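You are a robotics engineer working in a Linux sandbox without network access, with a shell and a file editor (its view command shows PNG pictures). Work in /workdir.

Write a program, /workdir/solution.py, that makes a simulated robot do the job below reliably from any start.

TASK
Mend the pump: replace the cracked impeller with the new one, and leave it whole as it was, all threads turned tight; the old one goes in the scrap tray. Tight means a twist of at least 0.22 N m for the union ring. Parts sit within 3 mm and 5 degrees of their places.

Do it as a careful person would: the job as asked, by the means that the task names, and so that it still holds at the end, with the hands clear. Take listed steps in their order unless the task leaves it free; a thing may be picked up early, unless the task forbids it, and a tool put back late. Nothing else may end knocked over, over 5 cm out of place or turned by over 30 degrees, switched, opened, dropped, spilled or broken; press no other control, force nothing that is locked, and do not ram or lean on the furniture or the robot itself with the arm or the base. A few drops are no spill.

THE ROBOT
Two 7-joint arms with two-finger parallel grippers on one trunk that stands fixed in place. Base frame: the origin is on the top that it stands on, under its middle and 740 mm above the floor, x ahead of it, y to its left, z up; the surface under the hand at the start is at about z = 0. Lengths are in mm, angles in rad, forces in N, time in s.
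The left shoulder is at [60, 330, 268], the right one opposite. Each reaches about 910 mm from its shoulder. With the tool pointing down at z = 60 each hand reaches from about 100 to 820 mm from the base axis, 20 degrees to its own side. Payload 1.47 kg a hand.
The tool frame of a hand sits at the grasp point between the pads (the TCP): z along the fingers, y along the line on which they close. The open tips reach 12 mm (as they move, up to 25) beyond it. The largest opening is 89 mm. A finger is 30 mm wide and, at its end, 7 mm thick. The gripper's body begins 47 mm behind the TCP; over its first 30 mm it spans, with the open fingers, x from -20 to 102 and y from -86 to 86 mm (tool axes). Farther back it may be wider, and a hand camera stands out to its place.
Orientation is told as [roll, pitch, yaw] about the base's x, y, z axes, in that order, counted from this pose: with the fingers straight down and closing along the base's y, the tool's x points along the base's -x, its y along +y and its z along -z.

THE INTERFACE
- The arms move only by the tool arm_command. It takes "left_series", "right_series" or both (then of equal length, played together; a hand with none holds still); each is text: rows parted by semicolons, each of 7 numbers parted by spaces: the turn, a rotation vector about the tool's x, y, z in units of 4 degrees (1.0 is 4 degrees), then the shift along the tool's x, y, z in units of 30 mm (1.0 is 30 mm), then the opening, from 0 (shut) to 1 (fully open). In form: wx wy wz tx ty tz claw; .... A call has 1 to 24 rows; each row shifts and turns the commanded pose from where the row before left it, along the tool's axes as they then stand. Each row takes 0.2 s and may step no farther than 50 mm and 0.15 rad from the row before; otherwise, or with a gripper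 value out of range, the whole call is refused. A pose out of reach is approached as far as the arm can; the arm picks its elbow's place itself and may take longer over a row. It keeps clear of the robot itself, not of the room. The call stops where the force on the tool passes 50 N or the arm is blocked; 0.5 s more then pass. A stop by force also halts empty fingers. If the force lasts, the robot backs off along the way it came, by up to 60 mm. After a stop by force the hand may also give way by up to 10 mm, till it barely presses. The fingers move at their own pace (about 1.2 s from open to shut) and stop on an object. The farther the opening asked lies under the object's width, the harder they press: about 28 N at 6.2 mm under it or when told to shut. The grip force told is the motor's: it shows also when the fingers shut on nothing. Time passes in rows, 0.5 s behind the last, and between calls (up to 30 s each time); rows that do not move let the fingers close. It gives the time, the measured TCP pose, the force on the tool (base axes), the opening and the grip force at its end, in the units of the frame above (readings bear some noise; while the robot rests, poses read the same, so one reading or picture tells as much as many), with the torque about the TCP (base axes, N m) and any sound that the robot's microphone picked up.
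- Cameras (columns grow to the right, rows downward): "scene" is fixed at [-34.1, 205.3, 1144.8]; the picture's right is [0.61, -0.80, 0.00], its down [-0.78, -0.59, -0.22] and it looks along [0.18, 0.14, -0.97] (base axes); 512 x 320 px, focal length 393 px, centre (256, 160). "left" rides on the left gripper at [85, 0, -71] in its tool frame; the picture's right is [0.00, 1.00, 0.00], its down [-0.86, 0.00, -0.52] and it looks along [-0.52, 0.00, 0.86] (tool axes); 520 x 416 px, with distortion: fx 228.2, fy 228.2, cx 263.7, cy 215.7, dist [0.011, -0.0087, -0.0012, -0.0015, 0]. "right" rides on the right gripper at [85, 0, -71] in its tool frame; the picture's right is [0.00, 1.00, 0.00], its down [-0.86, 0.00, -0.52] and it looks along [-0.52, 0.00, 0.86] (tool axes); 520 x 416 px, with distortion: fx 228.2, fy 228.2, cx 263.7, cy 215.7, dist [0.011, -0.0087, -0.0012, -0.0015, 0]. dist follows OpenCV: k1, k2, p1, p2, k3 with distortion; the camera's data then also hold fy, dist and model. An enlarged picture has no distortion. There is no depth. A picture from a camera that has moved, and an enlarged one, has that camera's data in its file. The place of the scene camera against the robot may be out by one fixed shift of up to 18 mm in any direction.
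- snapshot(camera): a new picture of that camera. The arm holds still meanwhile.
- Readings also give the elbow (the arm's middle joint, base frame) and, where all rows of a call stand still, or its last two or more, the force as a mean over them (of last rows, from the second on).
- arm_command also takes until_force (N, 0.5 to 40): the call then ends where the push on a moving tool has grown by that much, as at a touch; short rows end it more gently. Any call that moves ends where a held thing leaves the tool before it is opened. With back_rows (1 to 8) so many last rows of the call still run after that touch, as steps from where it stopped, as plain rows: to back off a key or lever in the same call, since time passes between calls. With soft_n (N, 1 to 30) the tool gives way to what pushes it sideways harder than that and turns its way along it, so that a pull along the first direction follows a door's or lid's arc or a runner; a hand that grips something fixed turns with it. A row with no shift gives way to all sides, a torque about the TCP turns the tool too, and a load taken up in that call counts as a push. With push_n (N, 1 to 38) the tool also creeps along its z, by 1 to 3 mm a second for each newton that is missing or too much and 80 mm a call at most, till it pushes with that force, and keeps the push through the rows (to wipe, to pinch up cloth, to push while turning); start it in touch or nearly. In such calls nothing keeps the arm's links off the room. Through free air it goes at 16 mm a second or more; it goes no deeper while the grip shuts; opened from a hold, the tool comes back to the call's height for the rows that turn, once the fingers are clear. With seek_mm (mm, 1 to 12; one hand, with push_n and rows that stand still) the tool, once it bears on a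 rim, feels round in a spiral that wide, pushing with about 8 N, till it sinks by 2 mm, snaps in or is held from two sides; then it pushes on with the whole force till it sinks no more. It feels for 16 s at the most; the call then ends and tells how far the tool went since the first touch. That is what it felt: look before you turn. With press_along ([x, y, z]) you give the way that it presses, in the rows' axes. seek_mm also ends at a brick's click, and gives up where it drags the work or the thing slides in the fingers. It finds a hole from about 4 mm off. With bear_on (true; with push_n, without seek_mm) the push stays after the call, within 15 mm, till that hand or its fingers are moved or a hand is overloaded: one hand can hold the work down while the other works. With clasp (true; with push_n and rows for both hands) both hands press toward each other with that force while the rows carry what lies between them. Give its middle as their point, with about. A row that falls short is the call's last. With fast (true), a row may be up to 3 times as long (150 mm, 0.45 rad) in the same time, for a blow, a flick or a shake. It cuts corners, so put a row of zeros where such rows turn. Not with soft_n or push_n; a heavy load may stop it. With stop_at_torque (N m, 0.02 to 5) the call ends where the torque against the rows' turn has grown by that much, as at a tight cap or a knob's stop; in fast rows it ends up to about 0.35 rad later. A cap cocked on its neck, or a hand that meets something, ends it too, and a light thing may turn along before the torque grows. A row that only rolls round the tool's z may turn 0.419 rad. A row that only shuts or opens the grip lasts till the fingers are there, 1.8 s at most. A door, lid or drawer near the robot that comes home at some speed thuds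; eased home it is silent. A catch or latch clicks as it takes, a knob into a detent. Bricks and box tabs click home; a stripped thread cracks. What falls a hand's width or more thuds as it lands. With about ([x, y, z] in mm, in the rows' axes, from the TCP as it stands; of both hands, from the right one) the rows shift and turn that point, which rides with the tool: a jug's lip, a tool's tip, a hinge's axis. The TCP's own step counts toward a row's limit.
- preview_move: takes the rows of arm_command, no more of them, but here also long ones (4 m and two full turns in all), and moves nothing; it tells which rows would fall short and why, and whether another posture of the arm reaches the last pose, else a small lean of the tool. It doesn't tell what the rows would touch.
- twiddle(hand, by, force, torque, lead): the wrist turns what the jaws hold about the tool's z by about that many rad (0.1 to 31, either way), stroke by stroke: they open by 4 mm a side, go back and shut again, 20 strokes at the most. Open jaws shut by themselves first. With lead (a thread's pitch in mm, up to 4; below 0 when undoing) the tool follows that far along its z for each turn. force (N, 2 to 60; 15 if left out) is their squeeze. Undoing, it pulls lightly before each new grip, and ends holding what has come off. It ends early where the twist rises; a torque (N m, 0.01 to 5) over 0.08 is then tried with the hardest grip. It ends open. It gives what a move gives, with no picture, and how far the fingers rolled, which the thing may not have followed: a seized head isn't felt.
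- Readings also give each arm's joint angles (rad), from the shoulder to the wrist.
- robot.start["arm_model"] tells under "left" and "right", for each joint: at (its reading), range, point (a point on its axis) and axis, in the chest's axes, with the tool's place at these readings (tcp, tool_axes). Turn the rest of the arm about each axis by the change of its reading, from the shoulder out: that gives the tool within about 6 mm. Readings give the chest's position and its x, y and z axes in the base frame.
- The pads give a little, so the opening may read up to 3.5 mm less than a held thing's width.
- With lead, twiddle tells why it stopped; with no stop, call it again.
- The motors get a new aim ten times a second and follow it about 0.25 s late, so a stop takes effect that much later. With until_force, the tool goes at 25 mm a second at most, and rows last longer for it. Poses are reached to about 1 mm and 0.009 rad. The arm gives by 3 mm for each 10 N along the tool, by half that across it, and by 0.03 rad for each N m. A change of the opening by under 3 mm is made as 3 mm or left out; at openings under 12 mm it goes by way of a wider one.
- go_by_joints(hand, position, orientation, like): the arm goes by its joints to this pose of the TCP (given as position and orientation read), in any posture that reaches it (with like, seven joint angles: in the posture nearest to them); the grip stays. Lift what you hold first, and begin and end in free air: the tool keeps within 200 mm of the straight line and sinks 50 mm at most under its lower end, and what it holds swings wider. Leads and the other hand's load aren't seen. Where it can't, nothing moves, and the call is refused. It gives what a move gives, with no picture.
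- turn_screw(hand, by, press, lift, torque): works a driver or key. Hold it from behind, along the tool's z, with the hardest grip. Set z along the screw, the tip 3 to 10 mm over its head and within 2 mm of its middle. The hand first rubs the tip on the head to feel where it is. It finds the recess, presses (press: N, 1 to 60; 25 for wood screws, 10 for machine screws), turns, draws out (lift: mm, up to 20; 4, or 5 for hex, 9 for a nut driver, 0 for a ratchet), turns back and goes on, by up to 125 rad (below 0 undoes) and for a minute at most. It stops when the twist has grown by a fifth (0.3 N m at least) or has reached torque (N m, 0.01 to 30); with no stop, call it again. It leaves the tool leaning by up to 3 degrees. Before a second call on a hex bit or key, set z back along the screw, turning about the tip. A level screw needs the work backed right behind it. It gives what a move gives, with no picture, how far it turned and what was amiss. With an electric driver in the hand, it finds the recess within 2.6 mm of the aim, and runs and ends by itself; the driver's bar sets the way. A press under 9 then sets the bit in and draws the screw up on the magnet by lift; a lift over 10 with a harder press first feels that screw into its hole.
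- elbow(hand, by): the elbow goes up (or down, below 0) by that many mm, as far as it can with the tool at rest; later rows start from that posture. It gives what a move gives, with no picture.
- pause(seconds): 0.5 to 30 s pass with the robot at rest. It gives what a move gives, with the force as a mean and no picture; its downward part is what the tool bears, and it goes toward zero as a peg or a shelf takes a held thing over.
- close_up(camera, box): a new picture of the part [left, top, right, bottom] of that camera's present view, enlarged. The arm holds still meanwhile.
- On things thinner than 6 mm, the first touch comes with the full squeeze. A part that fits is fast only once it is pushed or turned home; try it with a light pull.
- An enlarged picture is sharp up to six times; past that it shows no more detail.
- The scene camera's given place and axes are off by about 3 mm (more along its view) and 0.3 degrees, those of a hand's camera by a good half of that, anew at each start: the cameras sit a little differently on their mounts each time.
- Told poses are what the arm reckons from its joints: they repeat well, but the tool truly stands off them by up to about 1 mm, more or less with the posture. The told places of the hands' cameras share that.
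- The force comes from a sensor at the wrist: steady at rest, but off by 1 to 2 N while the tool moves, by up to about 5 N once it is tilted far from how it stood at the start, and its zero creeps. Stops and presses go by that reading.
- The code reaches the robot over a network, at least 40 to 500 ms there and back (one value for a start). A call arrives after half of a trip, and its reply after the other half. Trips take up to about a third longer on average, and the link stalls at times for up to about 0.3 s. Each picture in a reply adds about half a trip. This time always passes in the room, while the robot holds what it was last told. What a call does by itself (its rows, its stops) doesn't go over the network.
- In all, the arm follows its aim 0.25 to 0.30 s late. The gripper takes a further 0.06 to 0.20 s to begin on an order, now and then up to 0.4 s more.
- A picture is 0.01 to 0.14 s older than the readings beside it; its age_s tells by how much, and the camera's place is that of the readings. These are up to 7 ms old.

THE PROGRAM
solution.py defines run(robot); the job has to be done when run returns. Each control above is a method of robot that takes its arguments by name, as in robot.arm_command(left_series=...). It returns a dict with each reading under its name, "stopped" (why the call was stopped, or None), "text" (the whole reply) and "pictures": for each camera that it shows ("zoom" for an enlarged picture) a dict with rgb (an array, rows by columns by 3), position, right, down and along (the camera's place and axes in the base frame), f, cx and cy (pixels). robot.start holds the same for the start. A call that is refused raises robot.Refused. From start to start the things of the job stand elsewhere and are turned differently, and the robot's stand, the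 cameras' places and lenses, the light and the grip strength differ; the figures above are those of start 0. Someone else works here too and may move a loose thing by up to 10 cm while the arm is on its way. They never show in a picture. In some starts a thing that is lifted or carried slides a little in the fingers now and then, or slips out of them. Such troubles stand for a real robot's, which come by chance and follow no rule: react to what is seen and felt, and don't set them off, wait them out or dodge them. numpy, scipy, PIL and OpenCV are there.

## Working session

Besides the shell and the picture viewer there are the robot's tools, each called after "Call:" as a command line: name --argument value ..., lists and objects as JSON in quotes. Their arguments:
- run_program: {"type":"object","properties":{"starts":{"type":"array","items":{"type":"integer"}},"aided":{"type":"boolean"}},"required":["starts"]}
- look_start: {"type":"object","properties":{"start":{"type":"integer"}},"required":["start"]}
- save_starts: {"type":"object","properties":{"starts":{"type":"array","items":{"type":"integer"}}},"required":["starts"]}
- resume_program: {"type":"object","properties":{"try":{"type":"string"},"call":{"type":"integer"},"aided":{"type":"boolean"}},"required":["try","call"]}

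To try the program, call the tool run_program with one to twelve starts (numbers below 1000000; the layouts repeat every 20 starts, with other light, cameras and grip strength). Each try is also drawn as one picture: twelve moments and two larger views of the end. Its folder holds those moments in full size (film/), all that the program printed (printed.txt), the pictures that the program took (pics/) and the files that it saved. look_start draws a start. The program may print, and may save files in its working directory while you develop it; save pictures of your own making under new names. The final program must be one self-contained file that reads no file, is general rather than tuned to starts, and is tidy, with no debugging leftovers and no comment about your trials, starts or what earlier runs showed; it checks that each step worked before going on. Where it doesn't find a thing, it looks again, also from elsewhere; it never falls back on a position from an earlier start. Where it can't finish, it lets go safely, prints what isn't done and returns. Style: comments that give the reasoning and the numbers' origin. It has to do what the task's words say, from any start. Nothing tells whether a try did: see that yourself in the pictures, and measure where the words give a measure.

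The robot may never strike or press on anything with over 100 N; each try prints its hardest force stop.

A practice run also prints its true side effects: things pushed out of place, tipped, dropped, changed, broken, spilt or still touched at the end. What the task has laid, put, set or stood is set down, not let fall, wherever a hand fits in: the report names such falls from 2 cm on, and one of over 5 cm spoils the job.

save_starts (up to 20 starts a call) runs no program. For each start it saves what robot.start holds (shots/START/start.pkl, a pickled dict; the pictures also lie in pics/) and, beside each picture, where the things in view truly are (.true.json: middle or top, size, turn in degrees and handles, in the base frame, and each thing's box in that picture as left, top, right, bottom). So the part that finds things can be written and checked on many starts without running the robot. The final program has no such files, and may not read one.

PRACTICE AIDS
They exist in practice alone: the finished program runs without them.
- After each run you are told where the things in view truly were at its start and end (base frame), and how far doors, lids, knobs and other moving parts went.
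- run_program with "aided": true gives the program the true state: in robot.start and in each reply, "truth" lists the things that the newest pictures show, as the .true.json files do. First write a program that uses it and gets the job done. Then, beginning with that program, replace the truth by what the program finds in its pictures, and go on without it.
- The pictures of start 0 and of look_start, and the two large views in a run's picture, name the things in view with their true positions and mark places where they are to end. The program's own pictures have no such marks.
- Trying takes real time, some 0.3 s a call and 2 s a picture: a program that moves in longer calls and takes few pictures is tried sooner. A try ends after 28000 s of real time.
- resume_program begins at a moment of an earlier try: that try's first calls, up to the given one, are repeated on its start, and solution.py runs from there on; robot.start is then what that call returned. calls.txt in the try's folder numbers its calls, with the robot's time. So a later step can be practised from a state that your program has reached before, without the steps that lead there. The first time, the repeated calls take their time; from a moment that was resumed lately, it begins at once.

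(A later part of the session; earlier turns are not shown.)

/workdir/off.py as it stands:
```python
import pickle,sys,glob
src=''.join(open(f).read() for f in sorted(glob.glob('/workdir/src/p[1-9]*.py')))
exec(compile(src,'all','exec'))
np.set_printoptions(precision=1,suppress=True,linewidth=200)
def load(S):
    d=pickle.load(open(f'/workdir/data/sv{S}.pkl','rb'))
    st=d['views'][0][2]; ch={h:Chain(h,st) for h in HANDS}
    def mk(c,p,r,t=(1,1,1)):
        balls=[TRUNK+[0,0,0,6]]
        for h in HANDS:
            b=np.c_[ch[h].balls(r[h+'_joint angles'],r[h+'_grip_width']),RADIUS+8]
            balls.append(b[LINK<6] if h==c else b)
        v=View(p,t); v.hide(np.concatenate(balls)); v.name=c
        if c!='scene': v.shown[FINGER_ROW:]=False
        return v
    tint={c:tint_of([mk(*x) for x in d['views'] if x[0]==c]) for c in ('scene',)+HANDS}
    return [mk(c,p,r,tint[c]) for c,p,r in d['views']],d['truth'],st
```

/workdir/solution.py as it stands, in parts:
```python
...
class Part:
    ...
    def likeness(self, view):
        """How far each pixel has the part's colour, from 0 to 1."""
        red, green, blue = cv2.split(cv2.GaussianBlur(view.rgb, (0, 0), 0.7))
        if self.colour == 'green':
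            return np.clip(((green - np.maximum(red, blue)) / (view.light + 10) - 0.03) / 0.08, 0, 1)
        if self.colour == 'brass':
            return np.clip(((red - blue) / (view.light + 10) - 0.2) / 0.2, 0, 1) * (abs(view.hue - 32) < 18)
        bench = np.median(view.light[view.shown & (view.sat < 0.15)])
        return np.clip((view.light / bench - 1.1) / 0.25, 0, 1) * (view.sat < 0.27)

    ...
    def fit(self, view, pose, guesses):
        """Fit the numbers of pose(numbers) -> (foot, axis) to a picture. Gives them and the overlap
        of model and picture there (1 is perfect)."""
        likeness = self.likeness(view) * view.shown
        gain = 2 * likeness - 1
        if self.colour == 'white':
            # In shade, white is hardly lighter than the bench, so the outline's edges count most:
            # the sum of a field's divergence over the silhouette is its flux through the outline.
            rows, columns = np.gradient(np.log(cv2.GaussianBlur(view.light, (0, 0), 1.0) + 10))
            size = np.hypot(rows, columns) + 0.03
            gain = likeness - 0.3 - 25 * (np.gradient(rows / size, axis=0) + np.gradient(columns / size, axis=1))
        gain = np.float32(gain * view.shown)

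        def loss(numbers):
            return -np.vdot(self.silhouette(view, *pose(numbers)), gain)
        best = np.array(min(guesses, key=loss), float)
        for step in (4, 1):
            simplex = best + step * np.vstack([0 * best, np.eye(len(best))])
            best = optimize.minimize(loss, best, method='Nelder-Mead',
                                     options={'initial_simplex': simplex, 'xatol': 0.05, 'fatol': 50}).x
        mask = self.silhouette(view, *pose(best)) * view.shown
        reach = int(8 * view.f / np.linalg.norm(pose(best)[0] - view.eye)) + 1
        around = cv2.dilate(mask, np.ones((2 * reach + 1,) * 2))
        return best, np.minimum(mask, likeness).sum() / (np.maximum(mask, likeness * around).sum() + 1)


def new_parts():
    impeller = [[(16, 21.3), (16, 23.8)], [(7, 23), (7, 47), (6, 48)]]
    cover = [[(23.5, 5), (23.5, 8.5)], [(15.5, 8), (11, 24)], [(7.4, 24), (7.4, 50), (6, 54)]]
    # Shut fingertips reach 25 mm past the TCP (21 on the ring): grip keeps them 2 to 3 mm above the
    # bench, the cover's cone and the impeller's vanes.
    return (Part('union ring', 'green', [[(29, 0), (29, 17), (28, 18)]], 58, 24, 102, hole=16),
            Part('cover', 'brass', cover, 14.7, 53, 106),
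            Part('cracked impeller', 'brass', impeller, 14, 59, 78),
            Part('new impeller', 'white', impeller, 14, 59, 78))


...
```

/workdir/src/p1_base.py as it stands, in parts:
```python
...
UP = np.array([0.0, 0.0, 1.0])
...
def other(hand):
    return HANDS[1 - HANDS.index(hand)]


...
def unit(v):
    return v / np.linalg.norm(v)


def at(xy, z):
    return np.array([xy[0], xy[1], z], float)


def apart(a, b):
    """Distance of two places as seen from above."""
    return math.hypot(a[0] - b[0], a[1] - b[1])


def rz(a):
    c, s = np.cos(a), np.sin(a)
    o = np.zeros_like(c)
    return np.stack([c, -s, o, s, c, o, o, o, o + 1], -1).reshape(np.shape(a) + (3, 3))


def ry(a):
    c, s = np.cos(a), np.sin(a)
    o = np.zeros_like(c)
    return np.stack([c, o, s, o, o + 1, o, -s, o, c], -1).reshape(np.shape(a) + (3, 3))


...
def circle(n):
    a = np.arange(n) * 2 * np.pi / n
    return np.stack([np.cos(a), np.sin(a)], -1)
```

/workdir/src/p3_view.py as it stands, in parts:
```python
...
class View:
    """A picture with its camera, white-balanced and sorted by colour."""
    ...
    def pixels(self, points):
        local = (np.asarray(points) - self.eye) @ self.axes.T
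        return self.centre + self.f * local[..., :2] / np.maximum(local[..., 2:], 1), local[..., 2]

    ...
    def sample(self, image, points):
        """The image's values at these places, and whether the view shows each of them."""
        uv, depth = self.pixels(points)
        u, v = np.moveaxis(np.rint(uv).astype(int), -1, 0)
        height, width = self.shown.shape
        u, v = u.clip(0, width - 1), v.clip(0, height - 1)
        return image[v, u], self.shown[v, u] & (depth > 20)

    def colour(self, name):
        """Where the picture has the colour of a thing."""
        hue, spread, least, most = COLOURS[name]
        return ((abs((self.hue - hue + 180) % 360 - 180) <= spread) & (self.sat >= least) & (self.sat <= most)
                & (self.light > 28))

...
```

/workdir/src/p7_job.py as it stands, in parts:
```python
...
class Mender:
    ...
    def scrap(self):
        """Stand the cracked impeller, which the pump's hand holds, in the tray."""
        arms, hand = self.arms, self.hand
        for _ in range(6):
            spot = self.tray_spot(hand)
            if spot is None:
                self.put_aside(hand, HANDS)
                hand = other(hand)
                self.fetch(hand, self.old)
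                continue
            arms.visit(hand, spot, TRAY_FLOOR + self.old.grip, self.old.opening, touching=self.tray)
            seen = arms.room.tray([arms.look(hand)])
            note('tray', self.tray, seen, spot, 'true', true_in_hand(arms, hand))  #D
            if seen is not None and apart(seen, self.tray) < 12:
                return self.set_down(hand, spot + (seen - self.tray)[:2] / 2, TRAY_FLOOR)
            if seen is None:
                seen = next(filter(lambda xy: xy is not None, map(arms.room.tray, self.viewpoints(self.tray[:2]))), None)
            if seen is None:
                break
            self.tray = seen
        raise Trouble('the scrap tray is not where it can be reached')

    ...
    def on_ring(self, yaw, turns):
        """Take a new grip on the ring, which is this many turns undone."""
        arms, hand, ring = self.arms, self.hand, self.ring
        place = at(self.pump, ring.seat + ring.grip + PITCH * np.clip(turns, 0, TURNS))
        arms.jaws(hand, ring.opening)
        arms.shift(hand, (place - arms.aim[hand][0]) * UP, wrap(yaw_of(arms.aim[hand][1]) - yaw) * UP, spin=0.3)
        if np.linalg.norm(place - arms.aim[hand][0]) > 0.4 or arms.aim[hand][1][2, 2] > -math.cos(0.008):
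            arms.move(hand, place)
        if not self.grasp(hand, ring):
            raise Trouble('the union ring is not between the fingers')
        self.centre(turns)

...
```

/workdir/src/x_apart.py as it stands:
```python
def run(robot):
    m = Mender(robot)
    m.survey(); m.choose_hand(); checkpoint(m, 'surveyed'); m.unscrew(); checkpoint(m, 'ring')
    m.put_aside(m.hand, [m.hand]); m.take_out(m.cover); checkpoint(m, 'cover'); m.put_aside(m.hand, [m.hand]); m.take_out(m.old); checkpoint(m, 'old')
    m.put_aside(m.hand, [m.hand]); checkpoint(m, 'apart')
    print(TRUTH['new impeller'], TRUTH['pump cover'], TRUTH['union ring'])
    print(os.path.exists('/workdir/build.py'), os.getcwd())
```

```bash
cd /workdir && cp -r src src_bak1 && cat > src/p5_parts.py <<'EOF'


# ------------------------------------------------------------------ the parts

FINGER_HALF = 15            # half of a finger's width


def square_to(axis):
    """Two directions at right angles to an axis and to each other."""
    across = unit(np.cross(axis, [0.6, 0.8, 0] if abs(axis[2]) > 0.5 else UP))
    return np.array([across, np.cross(axis, across)])


class Part:
    """A loose part. All are round: outline lists the coloured pieces as (radius, height) pairs, counted
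    from the part's foot, as measured in close pictures. Its pose is its foot's place and its axis."""

    def __init__(self, name, colour, outline, width, handle, seat, rotor=(), hole=()):
        self.name, self.colour, self.outline, self.rotor, self.hole = name, colour, outline, rotor, hole
        self.width = width      # where the fingers take it
        self.handle = handle    # the heights between which they may do so
        self.seat = seat        # its foot's height in the whole pump
        self.radius, self.height = np.concatenate(outline).max(0)
        self.tips = 21 if hole else 25      # how far past the TCP the fingertips then reach
        self.grip = handle[0] + self.tips   # the TCP's height over its foot
        self.opening = width + (15 if hole else 20)
        self.place = None       # where it was last seen, out of the pump and the hands
        self.standing = True    # whether it is thought to stand there upright on the bench
        self.posture = None     # the arm's posture when it was set down there
        self.top = None         # the TCP's height with the fingertips on it in the whole pump

    def lowest(self, foot, axis):
        radius, height = np.concatenate(self.outline + [np.reshape(self.rotor, (-1, 2))]).T
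        return foot[2] + (height * axis[2] - radius * math.hypot(*axis[:2])).min()

    def likeness(self, view):
        """How far each pixel has the part's colour, from 0 to 1."""
        red, green, blue = cv2.split(cv2.GaussianBlur(view.rgb, (0, 0), 0.7))
        if self.colour == 'green':
            return np.clip(((green - np.maximum(red, blue)) / (view.light + 10) - 0.03) / 0.08, 0, 1)
        if self.colour == 'brass':
            return np.clip(((red - blue) / (view.light + 10) - 0.2) / 0.2, 0, 1) * (abs(view.hue - 32) < 18)
        bench = np.median(view.light[view.shown & (view.sat < 0.15)]) if (view.shown & (view.sat < 0.15)).any() else 255
        return np.clip((view.light / bench - 1.1) / 0.25, 0, 1) * (view.sat < 0.27)

    def gain(self, view):
        """What each pixel adds to the worth of a silhouette that covers it."""
        likeness = self.likeness(view)
        gain = 2 * likeness - 1
        if self.colour == 'brass':          # highlights on it are as pale as the pump's wooden board
            gain = np.minimum(gain, np.clip((view.sat - 0.5) / 0.12, 0.1, 1))
        if self.colour == 'white':
            # In shade, white is hardly lighter than the bench, so the outline's edges count most:
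            # the sum of a field's divergence over the silhouette is its flux through the outline.
            rows, columns = np.gradient(np.log(cv2.GaussianBlur(view.light, (0, 0), 1.0) + 10))
            size = np.hypot(rows, columns) + 0.03
            gain = likeness - 0.3 - 25 * (np.gradient(rows / size, axis=0) + np.gradient(columns / size, axis=1))
        return np.float32(gain * view.shown)

    def silhouette(self, view, foot, axis):
        rim = circle(32) @ square_to(axis)

        def fill(*pieces):
            mask = np.zeros(view.shown.shape, np.uint8)
            for piece in pieces:
                uv = view.pixels(np.concatenate([foot + z * axis + r * rim for r, z in piece]))[0]
                cv2.fillConvexPoly(mask, cv2.convexHull(np.int32(uv.clip(-2000, 2000) * 16)), 255, cv2.LINE_AA, 4)
            return mask
        mask = fill(*self.outline)
        if self.hole:                       # one sees through the ring where one sees through both of its ends
            mask = cv2.subtract(mask, np.minimum(fill(self.hole[:1]), fill(self.hole[1:])))
        if self.rotor and (view.eye - foot) @ axis < self.rotor[1][1]:
            mask = cv2.subtract(mask, fill(self.rotor))
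        return mask * np.float32(1 / 255)

    def fit(self, views, pose, guesses, tries=1):
        """Fit the numbers of pose(numbers) -> (foot, axis) to pictures, from the best few guesses. Gives
        that pose and the overlap of model and pictures there (1 is perfect)."""
        gains = [self.gain(view) for view in views]

        def loss(numbers):
            return -sum(np.vdot(self.silhouette(view, *pose(numbers)), gain) for view, gain in zip(views, gains))

        def refine(numbers, step):
            simplex = numbers + step * np.vstack([0 * numbers, np.eye(len(numbers))])
            return optimize.minimize(loss, numbers, method='Nelder-Mead', options={
                'initial_simplex': simplex, 'xatol': 0.08 * step, 'fatol': np.inf, 'maxfev': 250}).x
        best = min((refine(np.array(numbers, float), 4) for numbers in sorted(guesses, key=loss)[:tries]), key=loss)
        foot, axis = pose(refine(best, 1))
        both = either = 0
        for view in views:
            mask, likeness = self.silhouette(view, foot, axis) * view.shown, self.likeness(view) * view.shown
            reach = int(8 * view.f / np.linalg.norm(foot - view.eye)) + 1
            both += np.minimum(mask, likeness).sum()
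            either += np.maximum(mask, likeness * cv2.dilate(mask, np.ones((2 * reach + 1,) * 2))).sum()
        return foot, axis, both / (either + 1)

    def locate(self, views, around):
        """Foot, axis and overlap of the part, however it lies, from pictures of a place taken from several sides."""
        middle = np.concatenate(self.outline)[:, 1].mean()
        grid = around + np.mgrid[-60:61:4, -60:61:4, -40:49:4].reshape(3, -1).T
        score = 0
        for view in views:
            blur = 0.6 * self.radius * view.f / np.linalg.norm(around - view.eye)
            spot = self.likeness(view) if self.colour == 'white' else self.gain(view).clip(0)
            value, shown = view.sample(cv2.GaussianBlur(spot * view.shown, (0, 0), blur), grid)
            score = score + np.sqrt(value * shown)
        centre = grid[(score * (grid[:, 2] > 5)).argmax()]

        def pose(numbers):                  # the axis as a vector of 30 mm, so that all numbers weigh alike
            return numbers[:3] - middle * unit(numbers[3:]), unit(numbers[3:])
        axes = [rz(turn) @ ry(tilt) @ UP for tilt in np.radians(np.arange(0, 181, 22.5))
                for turn in np.linspace(0, 2 * np.pi, 1 + round(12 * np.sin(tilt)), endpoint=False)]
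        return self.fit(views, pose, [np.append(centre, 30 * axis) for axis in axes], tries=3)

    def hold(self, foot, axis, axes, floor):
        """The TCP's place at which fingers with these axes get most of the handle between their pads, clear
        of the floor and the part's wider pieces; and how good that hold is, from 0 to 1."""
        handle = foot + np.linspace(*self.handle, 12)[:, None] * axis
        places = handle.mean(0) - np.mgrid[-25:26, 0:1, 0:30].reshape(3, -1).T @ axes.T
        local = (handle - places[:, None]) @ axes
        depth = np.minimum(FINGER_HALF + 2 - abs(local[..., 0]), self.tips - local[..., 2])
        edges = places[:, None] + [(x, 0, self.tips - z) for x in (-FINGER_HALF, FINGER_HALF) for z in range(0, 50, 4)] @ axes.T
        height = (edges - foot) @ axis
        on_part = (height < self.handle[0]) & (np.linalg.norm(edges - foot - height[..., None] * axis, axis=-1) < self.radius + 2)
        clear = (edges[..., 2] > floor + 1.5) & ~(on_part & (not self.hole))
        worth = (depth / 6).clip(0, 1).mean(1) * clear.all(1) - 0.002 * abs(local[..., 0].mean(1))
        return places[worth.argmax()], worth.max()


def new_parts():
    impeller = [[(16, 21.3), (16, 23.8)], [(14, 23), (14, 31)], [(7, 23), (7, 47), (6, 48)]]
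    cover = [[(18, 0), (18, 5)], [(23.5, 5), (23.5, 8.5)], [(15.5, 8), (11, 24)], [(7.4, 24), (7.4, 50), (6, 54)]]
    rotor = [(11.5, 0), (11.5, 21.3)]
    # The handles keep the fingertips 2 to 3 mm above the bench, the cover's cone and the impeller's vanes.
    return (Part('union ring', 'green', [[(29, 0), (29, 17), (28, 18)]], 58, (3, 17), 102, hole=[(24, 0), (16, 18)]),
            Part('cover', 'brass', cover, 14.7, (28, 50), 106),
            Part('cracked impeller', 'brass', impeller, 14, (34, 47), 78, rotor),
            Part('new impeller', 'white', impeller, 14, (34, 47), 78, rotor))
EOF
cat > t_fit2.py <<'EOF'
from off import *
import time
np.set_printoptions(precision=2)
P={p.name:p for p in new_parts()}
if len(sys.argv)>1 and sys.argv[1]=='novanes':
    for p in P.values():
        if p.rotor: p.outline=[p.outline[0],p.outline[2]]
res={}
for f in sorted(glob.glob('runs/01[3-9]*/k*m.pkl')+glob.glob('runs/02*/k*m.pkl')):
    d=pickle.load(open(f,'rb'))
    if not d['truth'] or d['truth']['tilt']>3 or apart(d['foot'],d['truth']['centre'])>4: continue
    p=P[d['part']]; v=View(d); z=d['foot'][2]
    if z>50: v.shown&=~ndimage.binary_dilation(v.colour('brass'),iterations=2)
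    foot,axis,ov=p.fit([v],lambda n:(at(n,z),UP),[d['foot'][:2]+(2,1)])
    t=np.array(d['truth']['centre'][:2]); u=unit((v.eye[:2]-t)); 
    res.setdefault((d['part'],z>50),[]).append((foot[:2]@u-t@u,(foot[:2]-d['foot'][:2])@u,np.cross(u,foot[:2]-t),ov))
for k,r in res.items(): r=np.array(r); print(k,len(r),'mean',r.mean(0),'sd',r.std(0),'min ov',r[:,3].min().round(2))
EOF
python t_fit2.py 2>&1 | grep -v -i deprec; python t_fit2.py novanes 2>&1 | grep impeller
```

```text
  res.setdefault((d['part'],z>50),[]).append((foot[:2]@u-t@u,(foot[:2]-d['foot'][:2])@u,np.cross(u,foot[:2]-t),ov))
('union ring', np.True_) 27 mean [ 0.2   0.04 -0.61  0.96] sd [1.42 0.04 0.91 0.01] min ov 0.94
('new impeller', np.False_) 20 mean [ 0.03  0.28 -0.34  0.83] sd [1.09 1.07 1.   0.12] min ov 0.63
('cover', np.False_) 13 mean [ 0.64 -0.13  0.15  0.9 ] sd [2.07 1.25 1.11 0.07] min ov 0.81
('union ring', np.False_) 25 mean [-0.07 -0.04 -0.28  0.92] sd [1.11 1.   0.8  0.03] min ov 0.8
('cracked impeller', np.False_) 5 mean [ 0.74  0.5  -0.21  0.96] sd [0.02 0.01 0.03 0.  ] min ov 0.96
('new impeller', np.False_) 20 mean [-0.13  0.12 -0.37  0.83] sd [1.1  1.08 1.01 0.13] min ov 0.63
('cracked impeller', np.False_) 5 mean [ 0.59  0.35 -0.17  0.96] sd [0.05 0.05 0.02 0.  ] min ov 0.96
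```

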